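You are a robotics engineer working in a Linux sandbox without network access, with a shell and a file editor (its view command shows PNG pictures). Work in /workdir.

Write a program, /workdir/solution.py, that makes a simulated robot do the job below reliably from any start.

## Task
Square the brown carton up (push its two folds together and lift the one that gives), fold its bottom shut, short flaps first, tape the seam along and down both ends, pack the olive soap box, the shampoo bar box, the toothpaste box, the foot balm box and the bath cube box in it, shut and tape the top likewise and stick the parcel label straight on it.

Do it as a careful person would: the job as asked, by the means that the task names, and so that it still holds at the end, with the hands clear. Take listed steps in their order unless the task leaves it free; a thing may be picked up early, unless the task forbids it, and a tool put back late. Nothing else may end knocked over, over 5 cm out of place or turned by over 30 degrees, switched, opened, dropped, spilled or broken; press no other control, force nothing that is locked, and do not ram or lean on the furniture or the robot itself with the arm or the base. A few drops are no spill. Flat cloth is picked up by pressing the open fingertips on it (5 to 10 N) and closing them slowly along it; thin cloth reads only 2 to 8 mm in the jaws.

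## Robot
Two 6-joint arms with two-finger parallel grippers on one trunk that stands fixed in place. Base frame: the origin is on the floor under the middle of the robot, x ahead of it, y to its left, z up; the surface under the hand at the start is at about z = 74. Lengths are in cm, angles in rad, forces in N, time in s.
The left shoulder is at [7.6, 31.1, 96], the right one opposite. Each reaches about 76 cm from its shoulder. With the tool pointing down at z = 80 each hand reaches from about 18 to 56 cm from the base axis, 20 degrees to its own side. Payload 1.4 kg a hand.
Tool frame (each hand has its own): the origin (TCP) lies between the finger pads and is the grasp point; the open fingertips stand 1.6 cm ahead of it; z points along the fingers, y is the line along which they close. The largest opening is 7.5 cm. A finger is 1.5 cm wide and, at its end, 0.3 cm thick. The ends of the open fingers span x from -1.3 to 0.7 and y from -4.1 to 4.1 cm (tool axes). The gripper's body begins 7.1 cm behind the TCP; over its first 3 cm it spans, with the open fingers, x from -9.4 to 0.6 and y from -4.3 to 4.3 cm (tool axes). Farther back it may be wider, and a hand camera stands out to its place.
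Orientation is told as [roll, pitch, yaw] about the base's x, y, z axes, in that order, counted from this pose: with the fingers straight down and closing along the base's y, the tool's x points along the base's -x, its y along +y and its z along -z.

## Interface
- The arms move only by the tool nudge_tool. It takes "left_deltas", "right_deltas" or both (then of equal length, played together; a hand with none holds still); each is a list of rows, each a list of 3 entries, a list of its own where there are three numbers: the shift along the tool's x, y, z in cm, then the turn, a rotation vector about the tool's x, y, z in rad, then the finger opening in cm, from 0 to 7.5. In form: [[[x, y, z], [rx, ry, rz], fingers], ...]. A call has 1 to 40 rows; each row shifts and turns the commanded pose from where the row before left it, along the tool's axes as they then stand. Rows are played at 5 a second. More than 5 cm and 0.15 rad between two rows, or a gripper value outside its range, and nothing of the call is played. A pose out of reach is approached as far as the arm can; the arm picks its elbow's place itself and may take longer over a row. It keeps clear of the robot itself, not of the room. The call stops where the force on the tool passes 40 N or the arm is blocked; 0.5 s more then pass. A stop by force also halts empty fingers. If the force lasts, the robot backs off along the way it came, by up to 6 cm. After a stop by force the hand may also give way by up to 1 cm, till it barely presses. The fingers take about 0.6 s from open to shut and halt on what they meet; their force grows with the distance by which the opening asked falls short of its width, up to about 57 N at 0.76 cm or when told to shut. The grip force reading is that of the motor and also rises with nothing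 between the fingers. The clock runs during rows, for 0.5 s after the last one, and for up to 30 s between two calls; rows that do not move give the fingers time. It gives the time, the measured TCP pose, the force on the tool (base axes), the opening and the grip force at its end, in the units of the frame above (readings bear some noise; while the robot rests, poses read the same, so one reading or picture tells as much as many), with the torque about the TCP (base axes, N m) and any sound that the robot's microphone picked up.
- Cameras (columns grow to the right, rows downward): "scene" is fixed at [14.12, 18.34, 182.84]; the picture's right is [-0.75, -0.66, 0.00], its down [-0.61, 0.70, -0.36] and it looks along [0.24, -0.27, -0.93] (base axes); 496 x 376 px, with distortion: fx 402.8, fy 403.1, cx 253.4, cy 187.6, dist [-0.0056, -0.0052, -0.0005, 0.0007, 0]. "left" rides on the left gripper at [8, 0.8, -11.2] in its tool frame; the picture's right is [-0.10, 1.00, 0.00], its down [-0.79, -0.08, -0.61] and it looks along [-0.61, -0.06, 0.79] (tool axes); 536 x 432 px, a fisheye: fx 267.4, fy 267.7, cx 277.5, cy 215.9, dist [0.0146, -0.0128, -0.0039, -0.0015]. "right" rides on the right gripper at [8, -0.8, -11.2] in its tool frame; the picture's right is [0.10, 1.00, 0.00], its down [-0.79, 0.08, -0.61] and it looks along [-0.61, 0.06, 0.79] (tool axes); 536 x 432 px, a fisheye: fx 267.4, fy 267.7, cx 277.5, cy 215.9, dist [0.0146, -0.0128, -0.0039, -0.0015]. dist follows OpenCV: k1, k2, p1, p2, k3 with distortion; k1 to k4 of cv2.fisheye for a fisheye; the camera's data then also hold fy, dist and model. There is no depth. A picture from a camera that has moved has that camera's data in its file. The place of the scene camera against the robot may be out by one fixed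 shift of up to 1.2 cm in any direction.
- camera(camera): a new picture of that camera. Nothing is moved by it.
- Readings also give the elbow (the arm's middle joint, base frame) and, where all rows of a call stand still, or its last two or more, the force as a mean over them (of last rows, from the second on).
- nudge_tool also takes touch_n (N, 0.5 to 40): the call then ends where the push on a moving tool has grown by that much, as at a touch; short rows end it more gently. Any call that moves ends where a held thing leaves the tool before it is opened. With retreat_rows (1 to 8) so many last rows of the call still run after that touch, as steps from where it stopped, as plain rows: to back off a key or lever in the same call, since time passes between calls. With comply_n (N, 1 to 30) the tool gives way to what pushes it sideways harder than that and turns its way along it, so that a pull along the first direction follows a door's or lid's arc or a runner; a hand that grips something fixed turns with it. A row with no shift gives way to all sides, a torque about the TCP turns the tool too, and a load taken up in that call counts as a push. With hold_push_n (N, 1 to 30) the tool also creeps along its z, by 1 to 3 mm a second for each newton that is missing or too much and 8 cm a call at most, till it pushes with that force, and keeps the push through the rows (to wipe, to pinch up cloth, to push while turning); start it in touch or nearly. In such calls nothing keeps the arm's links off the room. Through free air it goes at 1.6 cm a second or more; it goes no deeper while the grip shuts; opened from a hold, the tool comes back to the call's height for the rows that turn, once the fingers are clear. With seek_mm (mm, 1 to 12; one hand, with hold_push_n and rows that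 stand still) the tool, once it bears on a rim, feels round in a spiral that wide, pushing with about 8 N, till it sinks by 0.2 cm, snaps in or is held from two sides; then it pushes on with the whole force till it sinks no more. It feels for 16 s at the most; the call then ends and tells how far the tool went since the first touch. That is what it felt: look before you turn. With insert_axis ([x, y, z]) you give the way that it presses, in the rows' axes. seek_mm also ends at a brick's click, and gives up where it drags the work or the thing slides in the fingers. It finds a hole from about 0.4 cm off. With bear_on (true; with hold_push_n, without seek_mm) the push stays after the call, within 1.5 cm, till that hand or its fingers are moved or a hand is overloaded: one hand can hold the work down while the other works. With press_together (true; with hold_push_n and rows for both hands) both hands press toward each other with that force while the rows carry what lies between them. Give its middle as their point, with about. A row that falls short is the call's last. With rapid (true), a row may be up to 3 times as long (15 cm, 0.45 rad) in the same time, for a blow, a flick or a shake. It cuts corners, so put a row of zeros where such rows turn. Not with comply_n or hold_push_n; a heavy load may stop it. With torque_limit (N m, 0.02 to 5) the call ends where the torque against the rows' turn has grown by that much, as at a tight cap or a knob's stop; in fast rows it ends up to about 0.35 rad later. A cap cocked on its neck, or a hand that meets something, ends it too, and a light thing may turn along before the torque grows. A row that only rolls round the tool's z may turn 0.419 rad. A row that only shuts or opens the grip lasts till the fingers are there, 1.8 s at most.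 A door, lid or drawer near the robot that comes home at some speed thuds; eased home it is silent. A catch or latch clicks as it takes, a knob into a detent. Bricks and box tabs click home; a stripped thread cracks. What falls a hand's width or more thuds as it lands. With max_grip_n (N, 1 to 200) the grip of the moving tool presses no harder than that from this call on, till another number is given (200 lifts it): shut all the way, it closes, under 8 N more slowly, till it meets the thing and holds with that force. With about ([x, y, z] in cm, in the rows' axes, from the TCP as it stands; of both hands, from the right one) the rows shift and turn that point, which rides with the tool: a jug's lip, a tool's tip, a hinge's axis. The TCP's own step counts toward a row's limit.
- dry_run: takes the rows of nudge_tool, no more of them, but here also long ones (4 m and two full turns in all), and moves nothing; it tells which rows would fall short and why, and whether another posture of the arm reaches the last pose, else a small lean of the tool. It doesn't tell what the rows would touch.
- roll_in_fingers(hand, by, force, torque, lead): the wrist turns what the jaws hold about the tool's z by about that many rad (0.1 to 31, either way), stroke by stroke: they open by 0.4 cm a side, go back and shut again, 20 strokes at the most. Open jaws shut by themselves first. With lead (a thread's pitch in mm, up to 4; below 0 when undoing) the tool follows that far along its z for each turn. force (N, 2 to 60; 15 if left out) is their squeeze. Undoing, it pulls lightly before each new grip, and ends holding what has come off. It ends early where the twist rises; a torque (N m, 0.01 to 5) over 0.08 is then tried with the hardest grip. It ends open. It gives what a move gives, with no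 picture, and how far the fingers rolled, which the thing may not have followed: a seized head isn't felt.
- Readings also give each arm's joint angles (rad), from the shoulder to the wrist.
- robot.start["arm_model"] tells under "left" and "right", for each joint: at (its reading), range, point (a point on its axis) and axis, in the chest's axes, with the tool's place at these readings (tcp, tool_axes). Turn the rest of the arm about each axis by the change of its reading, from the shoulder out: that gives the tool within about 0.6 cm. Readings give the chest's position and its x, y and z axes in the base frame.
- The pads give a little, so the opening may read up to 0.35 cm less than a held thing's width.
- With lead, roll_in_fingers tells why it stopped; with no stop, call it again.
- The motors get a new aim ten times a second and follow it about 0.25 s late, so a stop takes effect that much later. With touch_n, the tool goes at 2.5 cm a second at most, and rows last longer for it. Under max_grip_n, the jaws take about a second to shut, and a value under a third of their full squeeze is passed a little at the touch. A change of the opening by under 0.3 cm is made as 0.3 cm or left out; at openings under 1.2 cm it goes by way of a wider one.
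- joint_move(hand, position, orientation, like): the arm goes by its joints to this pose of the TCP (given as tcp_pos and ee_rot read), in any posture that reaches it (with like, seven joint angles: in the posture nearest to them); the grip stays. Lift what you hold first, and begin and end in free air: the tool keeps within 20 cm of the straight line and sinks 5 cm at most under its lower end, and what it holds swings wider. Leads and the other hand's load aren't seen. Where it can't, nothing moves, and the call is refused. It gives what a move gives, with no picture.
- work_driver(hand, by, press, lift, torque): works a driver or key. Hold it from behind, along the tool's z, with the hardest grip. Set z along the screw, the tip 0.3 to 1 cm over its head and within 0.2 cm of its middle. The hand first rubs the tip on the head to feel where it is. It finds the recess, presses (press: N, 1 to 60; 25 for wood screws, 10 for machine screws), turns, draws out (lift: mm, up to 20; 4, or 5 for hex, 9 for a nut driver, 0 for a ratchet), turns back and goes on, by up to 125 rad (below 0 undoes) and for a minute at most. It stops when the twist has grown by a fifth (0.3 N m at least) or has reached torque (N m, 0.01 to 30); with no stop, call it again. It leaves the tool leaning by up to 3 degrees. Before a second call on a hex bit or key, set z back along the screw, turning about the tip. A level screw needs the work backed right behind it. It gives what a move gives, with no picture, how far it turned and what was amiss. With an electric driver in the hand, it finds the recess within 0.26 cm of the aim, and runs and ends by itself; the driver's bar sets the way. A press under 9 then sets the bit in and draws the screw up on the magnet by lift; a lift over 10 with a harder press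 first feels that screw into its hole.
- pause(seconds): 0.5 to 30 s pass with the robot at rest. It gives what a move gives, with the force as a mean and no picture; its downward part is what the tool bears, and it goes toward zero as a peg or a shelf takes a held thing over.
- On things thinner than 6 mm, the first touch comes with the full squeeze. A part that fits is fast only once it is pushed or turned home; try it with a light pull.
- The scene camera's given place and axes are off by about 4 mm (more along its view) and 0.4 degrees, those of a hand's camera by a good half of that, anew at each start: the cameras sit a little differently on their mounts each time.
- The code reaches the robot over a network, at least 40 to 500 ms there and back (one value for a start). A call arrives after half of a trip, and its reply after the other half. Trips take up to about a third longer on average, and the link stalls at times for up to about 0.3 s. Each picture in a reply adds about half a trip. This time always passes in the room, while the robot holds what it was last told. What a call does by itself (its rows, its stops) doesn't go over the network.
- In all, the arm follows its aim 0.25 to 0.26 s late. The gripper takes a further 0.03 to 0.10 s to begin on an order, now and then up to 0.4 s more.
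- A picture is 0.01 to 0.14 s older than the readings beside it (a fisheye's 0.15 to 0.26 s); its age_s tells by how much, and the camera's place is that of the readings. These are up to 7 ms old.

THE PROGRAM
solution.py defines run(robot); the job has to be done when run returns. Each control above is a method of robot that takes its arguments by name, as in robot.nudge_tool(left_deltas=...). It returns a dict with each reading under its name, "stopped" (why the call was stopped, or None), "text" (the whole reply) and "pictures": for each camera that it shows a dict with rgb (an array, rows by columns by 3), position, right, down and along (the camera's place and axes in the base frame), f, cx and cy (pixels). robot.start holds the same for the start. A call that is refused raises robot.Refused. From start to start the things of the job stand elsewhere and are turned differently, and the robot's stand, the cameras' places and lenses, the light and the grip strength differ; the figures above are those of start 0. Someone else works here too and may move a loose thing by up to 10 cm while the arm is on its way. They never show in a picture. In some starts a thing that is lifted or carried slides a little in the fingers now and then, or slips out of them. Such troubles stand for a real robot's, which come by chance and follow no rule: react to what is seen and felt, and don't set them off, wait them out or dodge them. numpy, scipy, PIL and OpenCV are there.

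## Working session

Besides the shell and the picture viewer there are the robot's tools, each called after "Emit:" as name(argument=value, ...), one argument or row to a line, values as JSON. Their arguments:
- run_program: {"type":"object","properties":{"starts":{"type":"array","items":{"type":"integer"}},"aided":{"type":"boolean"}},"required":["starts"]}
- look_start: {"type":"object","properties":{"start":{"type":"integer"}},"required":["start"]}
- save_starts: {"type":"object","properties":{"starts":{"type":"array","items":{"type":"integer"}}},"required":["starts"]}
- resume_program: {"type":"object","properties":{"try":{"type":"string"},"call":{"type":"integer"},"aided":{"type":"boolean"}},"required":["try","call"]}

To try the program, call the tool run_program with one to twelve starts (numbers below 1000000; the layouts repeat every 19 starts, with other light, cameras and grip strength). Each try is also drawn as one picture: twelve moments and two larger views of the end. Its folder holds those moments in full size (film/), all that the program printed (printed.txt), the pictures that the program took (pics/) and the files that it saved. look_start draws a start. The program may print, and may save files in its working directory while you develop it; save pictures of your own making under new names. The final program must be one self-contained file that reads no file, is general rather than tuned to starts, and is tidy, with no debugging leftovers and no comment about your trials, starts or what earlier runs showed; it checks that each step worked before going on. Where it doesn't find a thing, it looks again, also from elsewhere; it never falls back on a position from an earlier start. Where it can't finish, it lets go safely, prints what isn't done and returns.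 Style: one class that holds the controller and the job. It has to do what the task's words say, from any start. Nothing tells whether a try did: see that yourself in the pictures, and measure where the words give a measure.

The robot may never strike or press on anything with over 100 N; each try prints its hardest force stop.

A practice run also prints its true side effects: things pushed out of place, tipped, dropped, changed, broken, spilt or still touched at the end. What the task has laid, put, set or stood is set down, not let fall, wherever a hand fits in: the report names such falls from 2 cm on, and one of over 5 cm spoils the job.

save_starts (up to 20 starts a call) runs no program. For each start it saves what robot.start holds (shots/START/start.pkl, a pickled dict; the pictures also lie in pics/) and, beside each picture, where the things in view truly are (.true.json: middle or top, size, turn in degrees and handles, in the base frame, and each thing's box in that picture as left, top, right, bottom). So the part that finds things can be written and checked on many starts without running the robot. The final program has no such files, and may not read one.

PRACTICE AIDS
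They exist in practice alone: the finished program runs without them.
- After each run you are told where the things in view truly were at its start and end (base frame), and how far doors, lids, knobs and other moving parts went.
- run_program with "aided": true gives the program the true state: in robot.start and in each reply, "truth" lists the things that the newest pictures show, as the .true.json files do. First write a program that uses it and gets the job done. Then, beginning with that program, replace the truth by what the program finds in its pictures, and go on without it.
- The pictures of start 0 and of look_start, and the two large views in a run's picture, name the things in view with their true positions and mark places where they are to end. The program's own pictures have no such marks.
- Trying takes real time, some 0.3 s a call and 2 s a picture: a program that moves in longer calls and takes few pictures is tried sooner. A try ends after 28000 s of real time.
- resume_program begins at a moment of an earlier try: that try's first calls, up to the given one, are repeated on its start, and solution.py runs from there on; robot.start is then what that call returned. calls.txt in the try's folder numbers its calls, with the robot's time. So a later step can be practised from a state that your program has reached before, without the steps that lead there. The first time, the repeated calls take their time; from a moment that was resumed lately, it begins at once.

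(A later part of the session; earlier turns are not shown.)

```bash
cd /workdir; cat src/f_flaps.py
```

```text
    # ---------------------------------------------------------------- shutting and taping

    def at_flap(self, k, posture, bent, push=0.0, off=0.0, along=0.0, outward=0.0):
        """The aim that has the shut fingertips on the outside of a flap that is bent in so far."""
        spin, lean, sweep = posture
        crease, out = side_of(self.carton, k)
        flap = flap_of(self.carton, k, bent).R
        lean = min(lean, np.interp(bent, [10, 90], [80, 25]) if k % 2 else 171 - bent)
        R = tilted(spin, lean, sweep * np.interp(bent, [60, 130], [1, 0.3]), -out)
        radius = np.interp(bent, [30, 90], [6.7, 5.7]) if k % 2 else 6.3
        edge = TIP + np.array([0.75, 0.3, 0.0]) * np.clip(-5 * flap[:, 0] @ R, -1, 1)
        spot = crease + radius * flap[:, 2] + (0.2 + off) * flap[:, 0] + along * self.seam()[1]
        return fingertip(spot, R, 0.0, outward * flap[:, 2] - push * flap[:, 0], edge)

    def on_flap(self, hand, k):
        """Where the fingertips are about a flap's crease (angle, distance), and how they push across and along it."""
        crease, out = side_of(self.carton, k)
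        off, force = self.point(hand, self.aim[hand].at) - crease, self.felt(hand, self.aim[hand].at)
        bent = np.degrees(np.arctan2(-off @ out, off[2]))
        flap = flap_of(self.carton, k, bent).R
        return bent, off @ flap[:, 2], -force @ flap[:, 0], force @ flap[:, 2]

    def folding(self, angles):
        """Flaps that go through these angles, for each side its own, as obstacles that give way to the fingertips."""
        ways = [[flap_of(self.carton, k, bent) for bent in way] for k, way in angles.items()]
        return [Block(np.array([[flap.centre - 2.0 * flap.R[:, 0]] for flap in way]),
                      np.array([flap.R for flap in way]), way[0].half) for way in ways]

    def shut_short_flaps(self, **last):
        """Pushes the short flaps in and creases them, each hand to its last angle."""
        tube, sides = self.carton, self.ends(self.carton)

        def way(hand, count):
            return np.minimum(np.linspace(0, max(last.values()), count), last[hand])

        def plan(hand, *posture):
            return [self.at_flap(sides[hand], posture, 0, 0, 3.0),
                    *(self.at_flap(sides[hand], posture, bent, 4.5) for bent in way(hand, 6))]

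        self.blocks["short flaps"] = self.folding({sides[hand]: [0, *way(hand, 6)] for hand in SIDE})
        try:
            chosen = self.choose_pair(plan, FLAP_POSTURES, "fold the short flaps", ("carton", "walls", *BOXES),
                                      need=1.0, enough=2.0, count=20)
        finally:
            self.note(tube)

        def both(steps):
            return {hand: [self.at_flap(sides[hand], chosen[hand], *step) for step in steps(hand)] for hand in SIDE}

        self.approach(**both(lambda hand: [(0, 0, 3.0)]))
        self.move(**both(lambda hand: [(bent, min(4.5, bent / 5)) for bent in way(hand, 12)]), step=1.3)
        self.dbg("pushed", *SIDE)  #dbg
        state = {hand: self.on_flap(hand, sides[hand]) for hand in SIDE}
        short = [hand for hand, (bent, far, *_) in state.items() if bent < last[hand] - 25 or not 3.5 < far < 8.5]
        last.update({hand: max(state[hand][0], 60) for hand in short})
        self.wait(0.5 if short else 10)
        self.move(**both(lambda hand: [(last[hand] - back, 0, off) for back, off in
                                       ((12, 0), (30, 0), (45, 0), (58, 0), (60, 2))]), step=2.0)
        flaps = {sides[hand]: 0.75 * (last[hand] - 25) for hand in SIDE}
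        self.note(tube._replace(flaps=tuple(flaps.get(k, 0) for k in range(4))))
        if short:
            raise Trouble("a short flap does not go in")

    def tuck_in(self):
        """Drags the box that lies on the others toward the right end, from under the left short flap."""
        top, d, across = self.seam()

        def plan(_, *posture):
            return [fingertip(top + along * d + 3.4 * across + z * UP, tilted(*posture, d), 0.0, push) for along, z, push in
                    ((1, 10, None), (1.5, -1.5, None), (1.5, -3.3, -5 * UP), (-1.3, -3.3, -5 * UP - 2.5 * d),
                     (-1.3, -1.5, None), (0.5, 3, None), (0.5, 10, None))]

        options = choices(graded(range(0, 360, 15)), graded(range(-30, 31, 10), 0, 50), graded(range(-20, 21, 10), 0, 50))
        hand, option = self.choose(SIDE, plan, options, "shift the box in the carton", ignore=("carton", *BOXES), need=-0.5)
        aims = plan(hand, *option)
        self.approach(**{hand: aims[0]})
        self.move(**{hand: aims[1:]}, step=1.2)
        self.dbg("tucked", hand); self.dbg_packed()  #dbg
        self.see_carton()

    def pin_short_flap(self):
        """Presses the right short flap onto the boxes, hard enough to hold the carton still. Gives the way back."""
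        top, d, across = self.seam()

        def plan(_, *posture):
            return [fingertip(top + along * d - 2.3 * across + z * UP, tilted(*posture, d), 0.0, -push * UP)
                    for along, z, push in ((-13, 6, 0), (-8.6, 4, 0), (-8.6, 0, 8), (-8.6, -1.2, 22))]

        self.blocks["long flaps"] += [flap_of(self.carton, self.ends(self.carton, 1)["left"], bent) for bent in (25, 50, 70, 90)]
        options = choices(graded(range(0, 360, 15)), graded(range(-20, 21, 10), 10, 100), graded(range(-20, 21, 10), 0, 50))
        aims = plan("right", *self.choose(["right"], plan, options, "hold the short flap down",
                                          ignore=("carton", "walls", "short flaps", *BOXES), enough=1.5)[1])
        self.approach(right=aims[0])
        self.move(right=aims[1:], step=1.5)
        self.dbg("pinned", "right")  #dbg
        if not -4.0 < self.point("right")[2] - top[2] < 0.2:
            raise Trouble("the short flap is not under the fingertips")
        return aims[1::-1]

    def slipperiness(self, hand, k, along, posture):
        """How readily the fingertips slide on a long flap that they push, for the way the arm gives."""
        aim, flap = self.at_flap(k, posture, 15, 0, 0, along), flap_of(self.carton, k, 15).R
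        levers = joint_torques(self.arms[hand], self.solved(hand, [aim])[0][0], aim.p + aim.R @ aim.at, flap[:, [2, 0]])
        give = levers.T @ (levers / STIFFNESS[:, None])
        steadiness = np.linalg.eigvalsh(np.linalg.pinv(give) + 1.25 * np.array([[0, 1], [1, 0]]))[0]
        return max(1.8 - steadiness, 0) + 5 * abs(give[0, 1])

    def fold_down(self, hands, alongs):
        """Pushes these hands' long flaps down and holds them, in steps from wherever the fingertips have got to.
        Gives the hands' ways back."""
        sides = self.ends(self.carton, 1)
        steps = [(0, 0, 3.0), (0, 0, 0), *((bent, 8.5, 0) for bent in (18, 36, 54, 72)), (90, 16, 0)]

        def aims(hand, option, *part):
            return [self.at_flap(sides[hand], option[1], *step[:3], option[0], *step[3:]) for step in part]

        def plan(hand, *option):
            return aims(hand, option, *steps)

        self.blocks["long flaps"] = self.folding({sides[hand]: [step[0] for step in steps] for hand in hands})
        postures = choices(graded(range(0, 360, 20)), graded(range(40, 81, 10)), graded(range(-60, 61, 15), 0, 150))
        options = {hand: sorted((cost + self.slipperiness(hand, sides[hand], *option), option)
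                                for cost, option in choices(alongs, postures)) for hand in hands}
        rules = dict(ignore=("carton", "walls", "short flaps", *BOXES), enough=2.0)
        try:
            if len(hands) == 2:
                chosen = self.choose_pair(plan, options, "fold the long flaps", need=1.0, count=30, **rules)
            else:
                chosen = dict([self.choose(hands, plan, options[hands[0]], "fold a long flap", **rules)])
        finally:
            self.keep_clear_of(self.carton)
        print("      slip", [F(self.slipperiness(h, sides[h], *o), 2) for h, o in chosen.items()])  #dbg
        (self.approach if len(hands) == 2 else self.travel)(**{hand: plan(hand, *chosen[hand])[0] for hand in hands})
        self.move(**{hand: aims(hand, chosen[hand], steps[1]) for hand in hands}, step=1.5)
        for _ in range(16):
            state = {hand: self.on_flap(hand, sides[hand]) for hand in hands}
            print("      flap", self.robot.n, *[F(s) for s in state.values()], self.truth(quiet=True) and self.flap_angles())  #dbg
            least = min(bent for bent, *_ in state.values())
            if least > 74 or not all(3.0 < far < 8.8 for _, far, *_ in state.values()):
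                break
            self.move(**{hand: aims(hand, chosen[hand], (least + 12, np.clip(push, 1, 11), 0, np.clip(outward, -2, 2)))
                         for hand, (_, _, push, outward) in state.items()}, step=1.5)
        ways = {hand: aims(hand, chosen[hand], (max(least - 8, 0), 2, 0), (max(least - 30, 0), 0, 0), (max(least - 40, 0), 0, 2))
                for hand in hands}
        for push in (16, 8) if least > 74 else ():
            if self.move(**{hand: aims(hand, chosen[hand], (90, 0.6 * push, 0), (90, push, 0)) for hand in hands}, step=1.5):
                break
        self.dbg("pushed", *hands)  #dbg
        state = {sides[hand]: self.on_flap(hand, sides[hand]) for hand in hands}
        down = [k for k, (bent, far, *_) in state.items() if 76 < bent < 108 and 3.0 < far < 8.8]
        flaps = [90 if down and not k % 2 else bent for k, bent in enumerate(self.carton.flaps)]
        for k in state:
            flaps[k] = 90 if k in down else max(flaps[k], 0.75 * (least - 25))
        self.note(self.carton._replace(flaps=tuple(flaps)))
        if len(down) < len(hands):
            self.move(**ways, step=1.5)
            raise Trouble("a long flap does not go down")
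        return ways

    def let_flaps_up(self):
        """Takes the long flaps that were held down to have sprung back."""
        self.note(self.carton._replace(flaps=tuple(min(bent, 50) if k % 2 else bent
                                                   for k, bent in enumerate(self.carton.flaps))))

    def shut_long_flaps(self):
        """Pushes the long flaps in. One that is part way in goes first and holds the carton for the other; so does
        the far one where a short flap stands up and has to be held down for it."""
        tube, sides = self.carton, self.ends(self.carton, 1)
        first = max(SIDE, key=lambda hand: tube.flaps[sides[hand]])
        beside = graded((-5, -3.5, -2), -5, 5)
        if tube.flaps[sides[first]] > 30:
            ways = self.fold_down([first], beside)
            ways.update(self.fold_down([OTHER[first]], beside))
        elif tube.shut:
            away = self.pin_short_flap()
            ways = self.fold_down(["left"], beside[:2])
            self.move(right=away, step=2.5)
            ways.update(self.fold_down(["right"], beside))
        else:
            ways = self.fold_down(list(SIDE), graded((0,)))
        self.wait(2)
        self.move(**ways, step=2.0)
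        self.let_flaps_up()

    def seam(self):
        """The middle of the shut carton's top, the way along the seam toward the left, and the way across it."""
        d = self.carton.R[:, 0] * np.sign(self.carton.R[1, 0])
        return self.carton.centre + (HINGE[1] + CARD / 2) * UP, d, np.cross(d, UP)

    def hold_seam(self):
        """Presses both long flaps down with the left hand's two fingers."""
        top, d, _ = self.seam()

        def plan(hand, slant):
            return [fingertip(top + 7.5 * d + z * UP, leaning(-d, slant, d), gap, -push * UP, np.array([0.4, 0.0, 1.6]))
                    for z, gap, push in ((9, 7.5, 0), (4.5, 7.5, 0), (2.8, 6.6, 8), (0.1, 5.6, 16))]

        option = self.choose(["left"], plan, choices(graded(range(0, 51, 10), 30, 40)), "hold the flaps down",
                             ignore=CARTON)[1]
        aims = plan("left", *option)
        self.approach(left=aims[0], ignore=("carton",))
        self.creased = False
        self.move(left=aims[1:], step=1.2, rest=2)
        if abs(self.point("left", aims[-1].at)[2] - top[2]) > 1.4:
            raise Trouble("the long flaps are not flat under the fingers")
        self.note(self.carton._replace(flaps=(90, 90, 90, 90)))

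    def roller(self, along, height, lean, forward=0.0, down=0.0, aside=0.0):
        """The aim that has the gun's roller there at the seam, its handle leaning forward, with that push."""
        top, d, across = self.seam()
        R = turned(d, 3.5) @ turned(across, -lean) @ np.column_stack([-UP, -d, -across])
        spot = top + along * d + height * UP + (aside + self.roller_offset + self.roller_trim) * across
        return self.gun_aim(spot - R @ GUN_ROLLER, R)._replace(push=forward * d - down * UP)

    def roll(self, *steps, step=1.5):
        """Takes the roller through these steps. Gives where it is then read: along the seam and over the top."""
        self.move(right=[self.roller(*s) for s in steps], step=step, turn=0.08)
        self.dbg_roller(steps[-1])  #dbg
        top, d, _ = self.seam()
        off = self.point("right", self.aim["right"].at) - top
        return off @ d, off[2]

    def steer(self):
        """Makes up for how far the roller has strayed from the seam."""
        top, _, across = self.seam()
        astray = (self.point("right", self.aim["right"].at) - top) @ across - self.roller_offset
        self.roller_trim = np.clip(self.roller_trim - 0.6 * astray, -1.5, 1.5)

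    def roll_along(self, steps):
        """Takes the roller along the top, step by step, and back a little where no tape is heard to come off.
        Gives its height at the end."""
        k, silent, spare = 0, 0, 2
        while k < len(steps):
            z = self.roll(steps[k])[1]
            if abs(z - steps[k][1]) > 1.5:
                raise Trouble("the roller does not stay on the carton's top")
            self.steer()
            k, silent = k + 1, 0 if "rip" in self.last["text"] else silent + 1
            if silent == 3 and spare:
                k, silent, spare = max(k - 4, 0), -2, spare - 1
        return z

    def aim_roller(self):
        """Looks along the held seam with the left hand's camera, and makes up for how far the roller hangs beside it."""
        top, d, across = self.seam()
        view, aside = self.look("left"), np.arange(-6, 6.01, 0.1)

        def rows(image, middles):
            return sampled(image, project(view, np.array(middles)[:, None] + aside[:, None] * across))

        tape = rows(view.tint @ unit(TINTS["tape"]), [top - 8 * d + z * UP for z in np.arange(2.0, 6.1, 0.25)]) > 0.62
        middles = [aside[row].mean() for row in tape if 42 < row.sum() < 62]
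        light = rows(view.light, [top + along * d for along in range(-6, 1)]).mean(0)
        seam = aside[np.argmin(light - ndimage.median_filter(light, 15) + 0.02 * aside ** 2)]
        read = (self.point("right", self.aim["right"].at) - top) @ across
        print("      roller", F(tape.sum(1), 0), F(middles), "seam", F([seam, read, (light - ndimage.median_filter(light, 15)).min()], 2))  #dbg
        if len(middles) > 1 and abs(offset := seam + read - np.median(middles)) < 2.2:
            self.roller_offset = offset
        elif self.tries < 3:
            raise Trouble("the tape gun has shifted in the fingers")

    def side_hold(self):
        """Aims for the left hand to press on the carton's top from the side, out of the gun's way, and with the
        fingers' ends: their thin edges would dig into the card."""
        top, d, across = self.seam()

        def plan(hand, along, spin, lean, sweep):
            R = tilted(spin, lean, sweep, -across)
            return [fingertip(top + along * d + 6.3 * across + z * UP, R, 0.0, -push * UP)
                    for z, push in ((3, 0), (0, 16))]

        later = self.solved("right", [self.roller(*s) for s in ((-2, 1.2, -5), (4, 1.2, 20), (10, 1.2, 42),
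                                                                (13, -6, 50), (19, -6, 35))])[0]
        options = choices(graded((-3, 0, 3), 0, 20), graded(range(0, 360, 45)), graded(range(0, 46, 15), 30, 100),
                          graded(range(-45, 46, 15), 0, 100))
        options = [(cost, option) for cost, option in options if abs(tilted(*option[1:])[2, 1]) < 0.63]
        found = self.ranked("left", plan, options, (*CARTON, "arm"), count=60)
        if not found:
            raise Trouble("there is no way to hold the carton for the tape")
        return max(found, key=lambda f: f[0] + min(2.5, self.arms_apart(
            "right", later, self.solved("left", f[2])[0][1], None, 0.0).min()))[2]

    def tape(self):
        """Lays one strip up the right end, along the seam and down the left end, and pulls it off there."""
        d = self.seam()[1]
        end, leg = LONG + CARD + 1.2, 7.0
        self.roller_offset = self.roller_trim = 0.0
        steady = self.side_hold()
        self.travel(right=self.roller(-end - 3.5, 4, 8))
        self.hold_seam()
        self.dbg("hold", "left")  #dbg
        self.roll((-8, 4, -5), step=2.5)
        self.wait(0.5)
        self.aim_roller()
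        _, level = self.roll((-8, 3.5, -5, 0, 0, -5.5), (-8, 1.2, -5, 0, 3, -5.5))
        if not -0.2 < level < 2.6:
            raise Trouble("the roller does not find the carton's top")
        self.roll((-8, level + 2, -5, 0, 0, -5.5), (-end - 3.5, level + 2, 6), (-end - 3.5, level - leg, -5), step=2.0)
        wall, _ = self.roll((-end, level - leg, -5), (-end, level - leg, -5, 4.5))
        if abs(wall + end) > 2.5:
            raise Trouble("the roller does not find the carton's end")
        _, z = self.roll((wall, level - leg, -5, 7), (wall, level - 3.3, -5, 7, -1))
        self.roll((wall, 2 * level - 5.3 - z, -5, 6.5, -1))
        wall = max(wall, self.roll((wall, level - 2, -5, 0.8))[0] + 0.25)
        for over in (0.7, 1.4, 2.1):
            along, z = self.roll((wall, level + over, -5, 0.5, -0.5), (wall + 1.9 + over / 2, level + over, -5, 0, -0.5))
            if along > wall + 1.6 and self.roll((along, level, -5, 0.5, 2), (along, level, -5, 0.8, 9))[1] > level - 1.2:
                break
            self.roll((wall - 1, level - 2, -5))
        else:
            raise Trouble("the roller does not get onto the carton")
        self.roll_along([(along, level, -5, 1.2, 11) for along in wall + np.linspace(3.5, 9.5, 5)])
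        self.move(left=self.shifted("left", 3 * UP + 1 * d))
        self.travel(left=steady[0]._replace(gap=0.0))
        self.move(left=steady[1], step=1.2)
        self.dbg("steady", "left")  #dbg
        far = wall + 2 * end
        leans, presses = (-1, 4, 10, 17, 25, 33, 42, 50), (11, 11, 11, 10.5, 10, 9.5, 9, 7.5)
        level = self.roll_along([(along, level, lean, 1.2, press)
                                 for along, lean, press in zip(np.linspace(wall + 11, far - 4, 8), leans, presses)])
        for along in np.arange(far - 2.4, far + 3.5, 0.8):
            wall, z = self.roll((along, level, 50, 1, 7))
            if z < level - 1.2:
                break
        else:
            raise Trouble("the roller does not get off the carton")
        self.roller_trim = 0.0
        self.roll((wall, z, 50), (wall, level - 2.6, 50))
        wall, _ = self.roll((wall - 1.5, level - 2.6, 50, -3, 0.8))
        for down in (2.4, 4.5, leg + 0.6):
            self.steer()
            self.roll((wall, level - down, 50, -5, 0.9))
        self.roll((wall, level - leg, 50), (wall + 1.5, level - leg, 40))
        for out in (3, 5, 7, 9, 11):
            self.roll((wall + out, level - leg + 0.3 * out, 30))
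            if "snap" in self.last["text"]:
                break
        self.move(left=steady[0])

    def taped(self):
        """Whether tape shows along the whole seam and down both ends."""
        above = self.see_carton(*part_shut(self.carton))
        top, d, across = self.seam()

        def shows(view, stations):
            points = np.array(stations)[:, None] + np.linspace(-6.5, 6.5, 27)[:, None] * across
            tan = sampled(view.tint @ unit(TINTS["tape"]), project(view, points))
            strip, beside = np.sort(tan[:, 9:18])[:, -4], np.median(np.hstack([tan[:, :5], tan[:, -5:]]), axis=1)
            print("      tape", F(strip, 2), F(strip - beside, 2))  #dbg
            return bool(np.all(strip > beside + 0.05))

        if not shows(above, [top + along * d for along in range(-10, 11, 2)]):
            return False
        for hand, side in SIDE.items():
            edge = top + side * (LONG + CARD) * d
            if any(self.look_at(hand, edge - 4 * UP, far, face=side * d, slant=72.5) for far in (24, 20, 28)):
                if not shows(self.look(hand), [edge - down * UP for down in (1.5, 2.5, 3.5)]):
                    return False
            self.park(hand)
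        return True
```

```bash
cd /workdir; awk '/^== fold1/,/^== tape1/' runs/108_start352/log.txt | cut -c1-220 | head -75
```

```text
== fold1 call 199 t=607
   cpu 117
   find[200s] gun 0.75/0.97/(-0.0) (52 -54 24) at (51.7 -53.9 24.0)
   find[202h] gun 0.00/0.91/(0.7) (52 -54 24) err (0.2 -0.2 -0.2)
  T205 gun wall=0  ([34.9, -13.9, 87.1], -34.0, 90) 
       r: e=(-0.1 0.0 0.3) f=(0.9 0.2 -0.5) g=2.16 
   choose hold the flaps down [(-0.0, 'left', (30,))]
      still (1.00 0.27)
  T210 hold wall=88 bbf=90 btf=-1 fbf=91 lbf=98 rbf=97 ([34.6, -13.8, 87.3], -33.0, 90) 
       l: e=(-0.7 0.6 -0.3) f=(1.2 -0.9 -17.0) g=5.72 
  R211 (-8.0 4.0 -5.0) -> (-8.2 0.2 4.2) f (-0.1 0.3 -0.5) [34.6, -13.8, 87.3] -33.0 
      roller (0 21 49 51 52 50 42 0 12 44 50 47 44 0 0 0 0) (-0.1 -0.1 -0.1 -0.1 0.2 0.0 0.2 0.0) seam (-0.10 0.16 -0.43)
  R214 (-8.0 1.2 -5.0 0.0 3.0 -5.5) -> (-8.1 -5.4 1.5) f (0.1 0.9 -4.1) [34.8, -13.8, 87.1] -33.0 
  R215 (-16.5 -5.5 -5.0) -> (-16.7 0.2 -5.1) f (0.1 0.3 -1.0) [34.8, -13.8, 87.1] -33.0 
  R216 (-13.0 -5.5 -5.0 4.5) -> (-12.9 0.1 -5.3) f (4.3 0.5 -0.7) [34.7, -13.8, 87.2] -33.0 
  R217 (-12.9 -1.8 -5.0 7.0 -1.0) -> (-11.3 -0.3 -1.6) f (6.1 0.8 -0.2) [33.8, -13.1, 87.6] -33.0  heard: rip
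  R218 (-12.9 -0.8 -5.0 6.5 -1.0) -> (-11.1 -0.0 -0.1) f (5.6 0.5 -0.7) [33.7, -13.0, 87.6] -33.0 
  R219 (-12.9 -0.5 -5.0 0.8) -> (-11.9 -0.1 -0.1) f (0.3 0.7 -1.4) [33.8, -13.2, 87.5] -33.0 
  R220 (-9.4 2.2 -5.0 0.0 -0.5) -> (-10.3 0.7 3.0) f (0.4 -0.0 -0.9) [33.9, -13.3, 87.5] -33.0 
  R221 (-12.7 -0.5 -5.0) -> (-12.9 1.0 0.9) f (-0.1 -0.0 -2.6) [34.7, -13.8, 87.1] -33.0  heard: rip
  R222 (-9.1 2.9 -5.0 0.0 -0.5) -> (-9.0 0.4 3.3) f (-0.2 0.0 -0.0) [34.7, -13.8, 87.1] -33.0 
  R223 (-9.0 1.5 -5.0 0.8 9.0) -> (-8.4 -0.0 1.4) f (0.5 -0.1 -8.8) [34.7, -13.8, 87.1] -33.0  heard: rip
  R224 (-8.2 1.5 -5.0 1.2 11.0) -> (-7.5 -0.3 1.3) f (1.0 0.3 -11.1) [34.7, -13.8, 87.1] -33.0  heard: rip
  R225 (-6.7 1.5 -5.0 1.2 11.0) -> (-6.3 0.2 1.4) f (0.9 -0.7 -10.7) [34.7, -13.8, 87.1] -33.0 
  R226 (-5.2 1.5 -5.0 1.2 11.0) -> (-5.2 0.1 1.3) f (1.1 -0.0 -10.7) [34.7, -13.8, 87.1] -33.0  heard: rip
  R227 (-3.7 1.5 -5.0 1.2 11.0) -> (-3.6 -0.0 1.4) f (1.1 0.1 -10.9) [34.7, -13.8, 87.1] -33.0  heard: rip
  R228 (-2.2 1.5 -5.0 1.2 11.0) -> (-2.0 0.0 1.3) f (1.1 0.0 -10.8) [34.7, -13.8, 87.1] -33.0 
  T231 steady wall=88 bbf=91 btf=-1 fbf=91 lbf=98 rbf=97 ([34.7, -13.8, 87.1], -33.0, 90) 
       l: e=(-0.2 0.6 -0.1) f=(0.4 -2.3 -16.7) g=0.0 
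  R232 (-0.7 1.5 -1.0 1.2 11.0) -> (-0.2 0.1 1.4) f (0.9 -0.2 -10.9) [34.7, -13.8, 87.1] -33.0 
  R233 (0.9 1.5 4.0 1.2 11.0) -> (1.6 0.0 1.4) f (0.7 -0.1 -11.1) [34.7, -13.8, 87.1] -33.0  heard: rip
  R234 (2.5 1.5 10.0 1.2 11.0) -> (3.2 0.1 1.4) f (0.7 0.3 -11.4) [34.7, -13.8, 87.1] -33.0  heard: rip
  R235 (4.1 1.5 17.0 1.2 10.5) -> (4.7 0.3 1.4) f (0.5 0.1 -10.6) [34.7, -13.8, 87.1] -33.0  heard: rip
  R236 (5.7 1.5 25.0 1.2 10.0) -> (6.5 0.2 1.4) f (0.2 0.5 -10.5) [34.7, -13.8, 87.1] -33.0  heard: rip
  R237 (7.3 1.5 33.0 1.2 9.5) -> (8.0 0.3 1.4) f (0.4 0.1 -9.4) [34.7, -13.8, 87.1] -33.0  heard: rip
  R238 (8.9 1.5 42.0 1.2 9.0) -> (9.9 0.4 1.4) f (-0.1 0.8 -9.1) [34.7, -13.8, 87.1] -33.0 
  R239 (10.4 1.5 50.0 1.2 7.5) -> (13.4 -0.0 -1.4) f (-0.6 0.1 -3.8) [34.7, -13.8, 87.1] -33.0  heard: rip
!! TROUBLE tape1 239 the roller does not stay on the carton's top | None | roll_along < tape < tape_shut < attempt
Trouble: the roller does not stay on the carton's top.
   laid[249] gun (52 -54 24) err (0.4 -0.3 -0.2)
      top 1 (1.00 0.52)
   SEE[251] (39.2 -6.8 87.1) yaw -33 sh 88 fl (90 63 90 57) agree 0.97 sup 0.69 (1.12 0.71 1.04 1.05 1.09 1.12 1.10) | err (-0.2 0.4) yaw -0.1 sh 0.0  [34.7, -13.8, 87.1] | exp (0.5 -0.2) -1 0
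   find[251s] gun 0.00/0.98/(-0.0) (52 -54 24) at (51.6 -53.8 23.9)
   find[251s] olive s 0.00/0.83/(0.0) (40 38 -167) err (0.3 0.5 1.0)
   find[251s] shampoo 0.00/0.93/(0.0) (55 35 -173) err (0.4 0.4 1.7)
   find[251s] toothpa 0.00/1.00/(0.0) (39 28 8) err (0.1 0.4 0.0)
   find[251s] foot ba 0.00/0.96/(0.0) (50 45 -160) err (0.4 0.4 0.9)
   find[251s] bath cu 0.00/0.89/(0.0) (60 21 162) err (0.4 0.3 1.2)
      top 1 (1.00 0.56)
   SEE[252] (39.2 -6.7 87.1) yaw -33 sh 88 fl (90 61 90 57) agree 0.97 sup 0.68 (1.12 0.63 1.03 1.07 1.09 1.12 1.10) | err (-0.2 0.4) yaw 0.1 sh 0.0  [34.7, -13.8, 87.1] | exp (0.0 -0.0) -0 -0
      tape (0.98 0.97 0.99 0.99 1.00 0.99 0.99 0.96 1.00 0.97 0.95) (0.59 0.57 0.59 0.60 0.60 0.58 0.59 0.55 0.60 0.56 0.56)
      tape (0.40 0.39 0.40) (0.01 -0.01 0.01)
   choose fold a long flap [(-1.50, 'left', (-5, (0, 50, 60)))]
      slip ['(1.11)']
      flap 256 (-2.8 6.4 0.4 1.0) bbf=90 rbf=97 fbf=90 lbf=98 [34.7, -13.8, 87.1]
      flap 257 (9.6 7.0 0.4 1.0) bbf=90 rbf=97 fbf=90 lbf=98 [34.7, -13.8, 87.1]
      flap 258 (23.0 6.9 -0.0 0.9) bbf=90 rbf=97 fbf=90 lbf=98 [34.7, -13.8, 87.1]
      flap 259 (36.8 6.7 0.0 0.6) bbf=90 rbf=97 fbf=90 lbf=98 [34.7, -13.8, 87.1]
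      flap 260 (49.5 6.6 -0.2 0.8) bbf=90 rbf=97 fbf=90 lbf=98 [34.7, -13.8, 87.1]
      flap 261 (66.2 6.1 -0.7 0.7) bbf=90 rbf=97 fbf=90 lbf=98 [34.7, -13.8, 87.1]
      flap 262 (86.4 6.0 -0.8 -0.2) bbf=90 rbf=97 fbf=90 lbf=98 [34.7, -13.8, 87.1]
  T263 pushed wall=88 bbf=90 fbf=90 lbf=98 rbf=97 ([34.7, -13.7, 87.1], -33.0, 90) 
       l: e=(-0.7 0.3 -0.9) f=(0.9 -0.3 -13.1) g=0.0 
   choose fold a long flap [(-0.25, 'right', (-5, (100, 70, 0)))]
      slip ['(0.00)']
      flap 265 (-1.5 6.7 -1.1 -0.2) bbf=91 rbf=97 fbf=90 lbf=98 [34.7, -13.7, 87.1]
      flap 266 (9.1 6.5 -0.2 -0.0) bbf=91 rbf=97 fbf=90 lbf=98 [34.7, -13.7, 87.1]
      flap 267 (20.0 6.5 0.0 0.1) bbf=91 rbf=97 fbf=90 lbf=98 [34.7, -13.7, 87.1]
      flap 268 (30.9 6.6 0.2 -0.4) bbf=91 rbf=97 fbf=90 lbf=98 [34.7, -13.7, 87.1]
      flap 269 (42.4 6.2 0.5 -0.4) bbf=91 rbf=97 fbf=90 lbf=98 [34.7, -13.7, 87.1]
      flap 270 (54.4 6.0 -0.0 -0.6) bbf=91 rbf=97 fbf=90 lbf=98 [34.7, -13.7, 87.1]
      flap 271 (67.7 5.7 -0.3 -0.7) bbf=91 fbf=90 rbf=97 lbf=98 [34.7, -13.7, 87.1]
      flap 272 (82.3 5.4 -0.1 -0.4) bbf=91 fbf=90 rbf=97 lbf=98 [34.7, -13.7, 87.1]
  T273 pushed wall=88 bbf=91 fbf=90 ftf=1 lbf=98 rbf=97 ([34.7, -13.7, 87.1], -33.0, 90) 
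       r: e=(-0.6 -0.6 -0.4) f=(0.4 0.8 -16.3) g=0.0 
```

```bash
cd /workdir; awk '/^== fold1/,/^== tape1/' runs/108_start352/log.txt | grep -E "^  R|TROUBLE" | cut -c1-130 | sed -n 28,60p; for s in 350 355 356 358 361 362 363 364; do echo "--- $s"; grep -E "^  R.* 50.0 1.2 7.5\)|^  R.* 50.0 1.0 7.0\)|^  R.*-5.0 4.5\)|^  R.*-5.0 0.8\)" runs/108_start$s/log.txt | cut -c1-100; done
```

```text
  R293 (-16.5 -5.6 -5.0) -> (-16.6 0.8 -5.1) f (0.1 0.3 -1.0) [34.7, -13.8, 87.1] -34.0 
  R294 (-13.0 -5.6 -5.0 4.5) -> (-13.4 0.7 -5.3) f (4.5 -0.2 -0.5) [34.6, -13.6, 87.2] -34.0 
  R295 (-13.4 -1.9 -5.0 7.0 -1.0) -> (-11.4 0.5 -1.1) f (5.9 0.6 -1.0) [33.4, -12.5, 87.7] -34.0  heard: rip
  R296 (-13.4 -1.4 -5.0 6.5 -1.0) -> (-11.4 0.5 -0.8) f (5.4 0.2 -0.5) [33.4, -12.5, 87.7] -34.0 
  R297 (-13.4 -0.6 -5.0 0.8) -> (-12.4 0.6 -0.3) f (0.1 -0.5 -0.5) [33.7, -12.8, 87.6] -34.0 
  R298 (-9.9 2.1 -5.0 0.0 -0.5) -> (-11.2 1.1 3.0) f (0.4 0.2 -1.1) [33.7, -12.9, 87.5] -34.0 
  R299 (-13.1 -0.6 -5.0) -> (-13.3 0.7 -0.3) f (0.1 -0.4 -0.6) [34.0, -13.3, 87.4] -34.0 
  R300 (-9.5 2.8 -5.0 0.0 -0.5) -> (-9.7 0.9 3.1) f (-0.3 -0.5 0.1) [34.0, -13.3, 87.4] -34.0 
  R301 (-9.7 1.4 -5.0 0.8 9.0) -> (-9.2 0.5 1.3) f (0.5 -0.6 -8.7) [34.5, -13.8, 87.1] -34.0  heard: snap, rip
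  R302 (-8.6 1.4 -5.0 1.2 11.0) -> (-8.4 0.3 1.3) f (1.1 0.1 -10.8) [34.5, -13.8, 87.1] -34.0 
  R303 (-7.1 1.4 -5.0 1.2 11.0) -> (-7.0 0.4 1.3) f (1.1 -0.2 -10.7) [34.5, -13.8, 87.1] -34.0  heard: rip
  R304 (-5.6 1.4 -5.0 1.2 11.0) -> (-5.6 0.5 1.3) f (1.0 -0.4 -10.6) [34.5, -13.8, 87.1] -34.0  heard: rip
  R305 (-4.1 1.4 -5.0 1.2 11.0) -> (-4.2 0.6 1.3) f (1.0 -1.0 -10.2) [34.5, -13.8, 87.1] -34.0  heard: rip
  R306 (-2.6 1.4 -5.0 1.2 11.0) -> (-2.7 0.4 1.3) f (1.1 -0.2 -10.6) [34.5, -13.8, 87.1] -34.0 
  R310 (-1.1 1.4 -1.0 1.2 11.0) -> (-0.6 0.2 1.3) f (0.8 -0.4 -10.9) [34.6, -13.7, 87.1] -34.0  heard: rip
  R311 (0.5 1.4 4.0 1.2 11.0) -> (1.0 0.3 1.3) f (0.8 0.1 -11.2) [34.6, -13.7, 87.1] -34.0  heard: rip
  R312 (2.0 1.4 10.0 1.2 11.0) -> (2.9 0.3 1.3) f (0.6 0.5 -11.7) [34.6, -13.7, 87.1] -34.0  heard: rip
  R313 (3.6 1.4 17.0 1.2 10.5) -> (4.4 0.5 1.4) f (0.4 0.6 -11.3) [34.6, -13.7, 87.1] -34.0  heard: rip
  R314 (5.2 1.4 25.0 1.2 10.0) -> (6.0 0.7 1.4) f (0.3 0.6 -10.6) [34.6, -13.7, 87.1] -34.0  heard: rip
  R315 (6.8 1.4 33.0 1.2 9.5) -> (7.8 0.6 1.4) f (-0.3 1.2 -10.6) [34.6, -13.7, 87.1] -34.0  heard: rip
  R316 (8.4 1.4 42.0 1.2 9.0) -> (9.4 0.7 1.3) f (-0.5 1.3 -9.7) [34.6, -13.7, 87.1] -34.0 
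  R317 (10.0 1.4 50.0 1.2 7.5) -> (13.1 0.6 -0.8) f (-2.4 2.7 -5.8) [34.6, -13.7, 87.1] -34.0  heard: rip
!! TROUBLE tape1 317 the roller does not stay on the carton's top | None | roll_along < tape < tape_shut < attempt
  R367 (-8.0 4.0 -5.0) -> (-8.2 0.2 4.0) f (-0.2 -0.4 0.2)   
  R370 (-8.0 1.2 -5.0 0.0 3.0 -5.5) -> (-8.2 -4.9 1.5) f (0.2 0.6 -3.9) [34.6, -13.7, 87.1] -34.0 
  R371 (-16.5 -5.5 -5.0) -> (-16.7 0.8 -5.2) f (0.1 0.1 -0.5) [34.6, -13.7, 87.1] -34.0 
  R372 (-13.0 -5.5 -5.0 4.5) -> (-13.4 0.8 -5.2) f (4.5 0.1 -0.8) [34.5, -13.6, 87.2] -34.0 
  R373 (-13.4 -1.8 -5.0 7.0 -1.0) -> (-11.4 0.5 -1.0) f (6.0 1.4 -1.4) [33.4, -12.5, 87.7] -35.0  heard: rip
  R374 (-13.4 -1.4 -5.0 6.5 -1.0) -> (-11.4 0.5 -0.8) f (5.4 0.5 -0.5) [33.4, -12.5, 87.7] -35.0 
  R375 (-13.4 -0.5 -5.0 0.8) -> (-12.5 0.6 -0.4) f (0.1 -0.3 -0.4) [33.5, -12.6, 87.6] -35.0 
  R376 (-10.0 2.2 -5.0 0.0 -0.5) -> (-10.9 1.2 3.0) f (0.2 0.4 -1.1) [33.8, -13.0, 87.5] -35.0 
  R377 (-13.3 -0.5 -5.0) -> (-13.9 1.3 0.2) f (0.2 -0.6 -0.9) [34.5, -13.7, 87.1] -35.0 
  R378 (-9.7 2.9 -5.0 0.0 -0.5) -> (-9.9 0.9 3.2) f (-0.2 -0.3 0.2) [34.4, -13.7, 87.1] -35.0 
--- 350
  R189 (-13.0 -5.4 -5.0 4.5) -> (-13.0 0.3 -5.1) f (4.3 0.2 -0.6) [34.7, -14.3, 87.1] -33.0 
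  R192 (-13.0 -0.4 -5.0 0.8) -> (-13.3 0.2 0.1) f (1.0 1.4 -1.2) [34.7, -14.3, 87.1] -33.0 
  R210 (9.1 1.6 50.0 1.2 7.5) -> (10.4 0.3 1.5) f (-0.8 1.2 -8.2) [34.7, -14.4, 87.1] -33.0  heard: 
  R211 (10.7 1.5 50.0 1.0 7.0) -> (12.0 0.0 1.4) f (-1.0 1.4 -7.9) [34.7, -14.4, 87.1] -33.0 
  R212 (11.5 1.5 50.0 1.0 7.0) -> (14.2 -0.8 -1.6) f (-1.6 2.2 -3.3) [34.7, -14.4, 87.1] -33.0 
  R473 (-13.0 -5.7 -5.0 4.5) -> (-13.0 0.3 -5.3) f (4.3 0.3 -0.6) [44.3, -0.3, 79.2] -34.0  heard: r
  R476 (-13.0 -0.7 -5.0 0.8) -> (-13.2 0.2 -0.5) f (0.9 -0.0 -0.1) [44.3, -0.3, 79.2] -34.0 
  R494 (9.1 1.3 50.0 1.2 7.5) -> (10.3 0.2 1.3) f (-1.4 2.2 -9.0) [44.3, -0.3, 79.2] -34.0  heard: r
  R495 (10.7 1.3 50.0 1.0 7.0) -> (11.6 0.0 1.4) f (-0.6 1.2 -7.9) [44.3, -0.3, 79.2] -34.0 
  R496 (11.5 1.3 50.0 1.0 7.0) -> (14.2 -0.7 -1.4) f (-2.1 2.6 -4.5) [44.3, -0.3, 79.2] -34.0 
--- 355
  R203 (-13.0 -5.4 -5.0 4.5) -> (-12.9 0.6 -5.5) f (4.2 -1.3 0.7) [35.2, -13.3, 87.1] -35.0 
  R206 (-12.9 -0.4 -5.0 0.8) -> (-13.2 0.5 -0.4) f (1.0 -0.5 0.1) [35.2, -13.3, 87.1] -35.0 
  R224 (9.2 1.6 50.0 1.2 7.5) -> (10.2 0.6 1.7) f (0.1 0.0 -8.1) [35.1, -13.4, 87.1] -35.0  heard: r
  R225 (10.8 1.7 50.0 1.0 7.0) -> (11.5 0.3 1.7) f (0.6 -0.6 -7.4) [35.1, -13.4, 87.1] -35.0 
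  R226 (11.6 1.7 50.0 1.0 7.0) -> (14.8 0.2 -1.6) f (-0.2 -0.6 -2.1) [35.1, -13.4, 87.1] -35.0 
  R466 (-13.0 -5.5 -5.0 4.5) -> (-12.9 0.4 -5.4) f (4.2 -0.5 0.4) [44.1, -0.3, 79.2] -35.0  heard: r
  R469 (-12.9 -0.5 -5.0 0.8) -> (-13.2 0.4 -0.5) f (0.8 -1.0 0.7) [44.1, -0.3, 79.2] -35.0 
  R487 (9.2 1.5 50.0 1.2 7.5) -> (10.5 0.6 1.6) f (-0.2 0.5 -7.9) [44.1, -0.3, 79.2] -35.0  heard: r
  R488 (10.8 1.6 50.0 1.0 7.0) -> (11.7 0.1 1.6) f (0.8 -0.8 -7.0) [44.1, -0.3, 79.2] -35.0 
  R489 (11.6 1.6 50.0 1.0 7.0) -> (14.3 -0.5 -1.2) f (-0.4 0.5 -2.6) [44.1, -0.3, 79.2] -35.0 
--- 356
  R218 (-13.0 -5.6 -5.0 4.5) -> (-12.8 0.6 -5.4) f (4.2 -0.4 -0.3) [35.1, -13.8, 87.1] -33.0 
  R221 (-12.8 -0.6 -5.0 0.8) -> (-13.1 0.7 -0.1) f (0.9 -0.3 -0.9) [35.1, -13.9, 87.1] -33.0 
  R239 (9.3 1.4 50.0 1.2 7.5) -> (10.2 0.4 1.3) f (-1.1 1.8 -8.8) [35.0, -14.0, 87.1] -33.0  heard: 
  R240 (10.9 1.3 50.0 1.0 7.0) -> (11.3 0.3 1.3) f (-0.0 0.7 -7.7) [35.0, -14.0, 87.1] -33.0 
  R241 (11.7 1.3 50.0 1.0 7.0) -> (14.5 -0.2 -2.2) f (-0.8 0.8 -2.3) [35.0, -14.0, 87.1] -33.0 
  R486 (-13.0 -5.5 -5.0 4.5) -> (-12.9 0.7 -5.3) f (4.3 -0.0 -0.7) [44.0, 0.0, 79.2] -34.0  heard: r
  R489 (-12.9 -0.5 -5.0 0.8) -> (-13.2 0.8 -0.3) f (0.9 -0.1 -0.5) [44.0, 0.0, 79.2] -34.0 
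  R507 (9.2 1.5 50.0 1.2 7.5) -> (10.4 0.6 1.5) f (-2.2 3.0 -10.0) [44.0, 0.0, 79.2] -34.0  heard: r
  R508 (10.8 1.5 50.0 1.0 7.0) -> (11.5 0.6 1.5) f (-0.6 1.2 -8.2) [44.0, 0.0, 79.2] -34.0 
  R509 (11.6 1.5 50.0 1.0 7.0) -> (14.5 0.3 -1.1) f (-2.4 2.5 -5.3) [44.0, 0.0, 79.2] -34.0 
--- 358
  R221 (-13.0 -5.7 -5.0 4.5) -> (-12.8 -0.0 -5.4) f (4.3 0.3 -0.8) [34.6, -14.2, 87.2] -33.0 
  R224 (-12.8 -0.7 -5.0 0.8) -> (-12.0 -0.1 -0.5) f (0.4 -0.2 -0.5) [33.7, -13.7, 87.5] -33.0 
  R244 (10.4 1.3 50.0 1.2 7.5) -> (11.2 0.1 1.1) f (-0.5 1.1 -8.2) [34.5, -14.3, 87.1] -33.0  heard:
  R245 (12.0 1.1 50.0 1.0 7.0) -> (15.0 -0.5 -2.5) f (-0.2 -0.2 -1.4) [34.6, -14.3, 87.1] -33.0 
  R484 (-13.0 -5.7 -5.0 4.5) -> (-13.2 0.4 -5.6) f (4.3 -0.5 -0.2) [44.2, -0.8, 79.2] -35.0  heard: 
  R487 (-13.2 -0.7 -5.0 0.8) -> (-13.4 0.5 -0.8) f (0.8 -1.1 0.4) [44.2, -0.7, 79.2] -35.0 
  R505 (9.0 1.3 50.0 1.2 7.5) -> (9.9 0.5 1.2) f (-0.7 1.1 -8.4) [44.2, -0.7, 79.2] -35.0  heard: ri
  R506 (10.6 1.2 50.0 1.0 7.0) -> (11.1 0.3 1.2) f (0.1 0.3 -7.6) [44.2, -0.7, 79.2] -35.0 
  R507 (11.4 1.2 50.0 1.0 7.0) -> (14.2 0.0 -1.8) f (-0.7 0.0 -2.6) [44.2, -0.7, 79.2] -35.0 
--- 361
  R186 (-13.0 -5.6 -5.0 4.5) -> (-12.6 0.5 -5.4) f (4.0 -0.5 -0.2) [35.5, -13.3, 87.1] -32.0 
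  R189 (-12.6 -0.6 -5.0 0.8) -> (-12.9 0.8 -0.0) f (0.8 -0.6 -0.9) [35.5, -13.3, 87.1] -32.0 
  R207 (9.5 1.4 50.0 1.2 7.5) -> (10.2 0.5 1.3) f (0.7 -0.3 -7.0) [35.5, -13.4, 87.1] -32.0  heard: 
  R208 (11.1 1.3 50.0 1.0 7.0) -> (11.5 0.3 1.3) f (1.0 -0.8 -6.9) [35.5, -13.4, 87.1] -32.0 
  R209 (11.9 1.3 50.0 1.0 7.0) -> (14.9 0.1 -1.9) f (-0.7 -0.2 -2.4) [35.5, -13.4, 87.1] -32.0 
  R447 (-13.0 -5.6 -5.0 4.5) -> (-12.7 0.7 -5.6) f (4.0 -0.8 0.5) [44.3, -0.3, 79.2] -34.0  heard: r
  R450 (-12.7 -0.6 -5.0 0.8) -> (-13.0 0.8 -0.7) f (0.7 -1.5 0.8) [44.3, -0.3, 79.2] -34.0 
  R468 (9.4 1.4 50.0 1.2 7.5) -> (10.3 0.5 1.3) f (1.1 -0.9 -6.8) [44.3, -0.3, 79.2] -34.0  heard: r
  R469 (11.0 1.3 50.0 1.0 7.0) -> (11.4 0.3 1.3) f (2.4 -2.5 -5.8) [44.3, -0.3, 79.2] -34.0 
  R470 (11.8 1.3 50.0 1.0 7.0) -> (14.1 0.4 -0.6) f (0.6 -1.6 -3.3) [44.3, -0.3, 79.2] -34.0 
--- 362
  R196 (-13.0 -5.7 -5.0 4.5) -> (-13.0 0.9 -5.6) f (4.3 -0.1 0.0) [34.7, -13.5, 87.1] -33.0 
  R199 (-13.0 -0.7 -5.0 0.8) -> (-13.4 1.2 -0.2) f (0.9 -0.2 -1.0) [34.7, -13.5, 87.1] -33.0 
  R217 (9.1 1.3 50.0 1.2 7.5) -> (9.8 0.9 1.3) f (-0.3 1.0 -8.1) [34.7, -13.6, 87.1] -33.0 
  R218 (10.7 1.3 50.0 1.0 7.0) -> (11.1 0.7 1.3) f (0.3 0.2 -7.6) [34.7, -13.6, 87.1] -33.0  heard: 
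  R219 (11.5 1.3 50.0 1.0 7.0) -> (13.6 0.9 -0.1) f (-2.1 2.2 -6.8) [34.7, -13.6, 87.1] -33.0 
  R457 (-13.0 -5.7 -5.0 4.5) -> (-13.0 1.2 -5.6) f (4.4 -1.1 0.4) [43.6, -0.1, 79.2] -34.0  heard: r
  R460 (-13.0 -0.7 -5.0 0.8) -> (-13.3 1.3 -0.6) f (0.9 -0.9 0.3) [43.6, -0.1, 79.2] -34.0 
  R478 (9.1 1.3 50.0 1.2 7.5) -> (10.0 1.0 1.4) f (-0.8 1.4 -8.9) [43.6, -0.1, 79.2] -34.0 
  R479 (10.7 1.4 50.0 1.0 7.0) -> (11.3 0.9 1.4) f (-0.2 0.6 -8.1) [43.6, -0.1, 79.2] -34.0  heard: 
  R480 (11.5 1.4 50.0 1.0 7.0) -> (14.0 0.9 -0.4) f (-2.4 2.5 -6.5) [43.6, -0.1, 79.2] -34.0 
--- 363
  R161 (-13.0 -5.5 -5.0 4.5) -> (-12.8 0.6 -5.3) f (4.3 -0.3 -0.3) [35.4, -13.7, 87.1] -33.0 
  R164 (-12.8 -0.5 -5.0 0.8) -> (-13.0 0.7 -0.2) f (0.9 0.0 -0.5) [35.3, -13.7, 87.1] -33.0 
  R182 (9.3 1.5 50.0 1.2 7.5) -> (10.1 0.6 1.3) f (0.4 0.1 -7.5) [35.3, -13.8, 87.1] -33.0  heard: r
  R183 (10.9 1.3 50.0 1.0 7.0) -> (11.3 0.5 1.4) f (0.9 -0.6 -6.9) [35.3, -13.8, 87.1] -33.0 
  R184 (11.7 1.3 50.0 1.0 7.0) -> (14.2 0.2 -1.3) f (-0.6 0.2 -3.5) [35.3, -13.8, 87.1] -33.0 
  R430 (-13.0 -5.4 -5.0 4.5) -> (-12.8 0.2 -5.4) f (4.2 -0.1 -0.0) [44.9, -0.1, 79.2] -35.0  heard: 
  R433 (-12.8 -0.4 -5.0 0.8) -> (-13.0 0.3 -0.3) f (0.9 -0.1 -0.2) [44.9, -0.1, 79.2] -35.0 
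  R451 (9.4 1.6 50.0 1.2 7.5) -> (10.4 0.5 1.4) f (0.3 0.2 -7.4) [44.9, -0.1, 79.2] -35.0  heard: ri
  R452 (11.0 1.4 50.0 1.0 7.0) -> (11.7 0.2 1.4) f (0.5 -0.2 -7.3) [44.9, -0.1, 79.2] -35.0 
  R453 (11.8 1.4 50.0 1.0 7.0) -> (14.5 -0.5 -1.7) f (-0.3 0.2 -2.2) [44.9, -0.1, 79.2] -35.0 
--- 364
  R166 (-13.0 -5.6 -5.0 4.5) -> (-13.1 0.8 -5.3) f (4.3 -0.2 -0.3) [34.8, -14.0, 87.1] -32.0 
  R169 (-13.1 -0.6 -5.0 0.8) -> (-13.4 0.8 -0.1) f (0.9 -0.0 -0.8) [34.7, -14.0, 87.1] -32.0 
  R187 (9.0 1.4 50.0 1.2 7.5) -> (9.7 0.5 1.5) f (0.8 -0.3 -7.1) [34.7, -14.0, 87.1] -32.0 
  R188 (10.6 1.5 50.0 1.0 7.0) -> (11.0 0.3 1.6) f (1.3 -1.0 -6.4) [34.7, -14.0, 87.1] -32.0  heard:
  R189 (11.4 1.5 50.0 1.0 7.0) -> (13.8 0.6 -0.1) f (-0.7 0.3 -4.6) [34.7, -14.0, 87.1] -32.0 
  R427 (-13.0 -5.4 -5.0 4.5) -> (-13.1 0.3 -5.3) f (4.4 -0.2 -0.5) [44.3, -0.2, 79.2] -34.0  heard: 
  R430 (-13.1 -0.4 -5.0 0.8) -> (-13.4 0.3 -0.3) f (1.0 0.3 -0.6) [44.3, -0.2, 79.2] -34.0 
  R448 (9.0 1.6 50.0 1.2 7.5) -> (9.8 0.4 1.6) f (-0.4 1.0 -8.4) [44.3, -0.2, 79.2] -34.0 
  R449 (10.6 1.6 50.0 1.0 7.0) -> (11.2 0.2 1.6) f (0.3 0.2 -7.1) [44.3, -0.2, 79.2] -34.0  heard: r
  R450 (11.4 1.6 50.0 1.0 7.0) -> (13.9 0.0 -0.2) f (-2.0 2.3 -5.4) [44.3, -0.2, 79.2] -34.0 
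```

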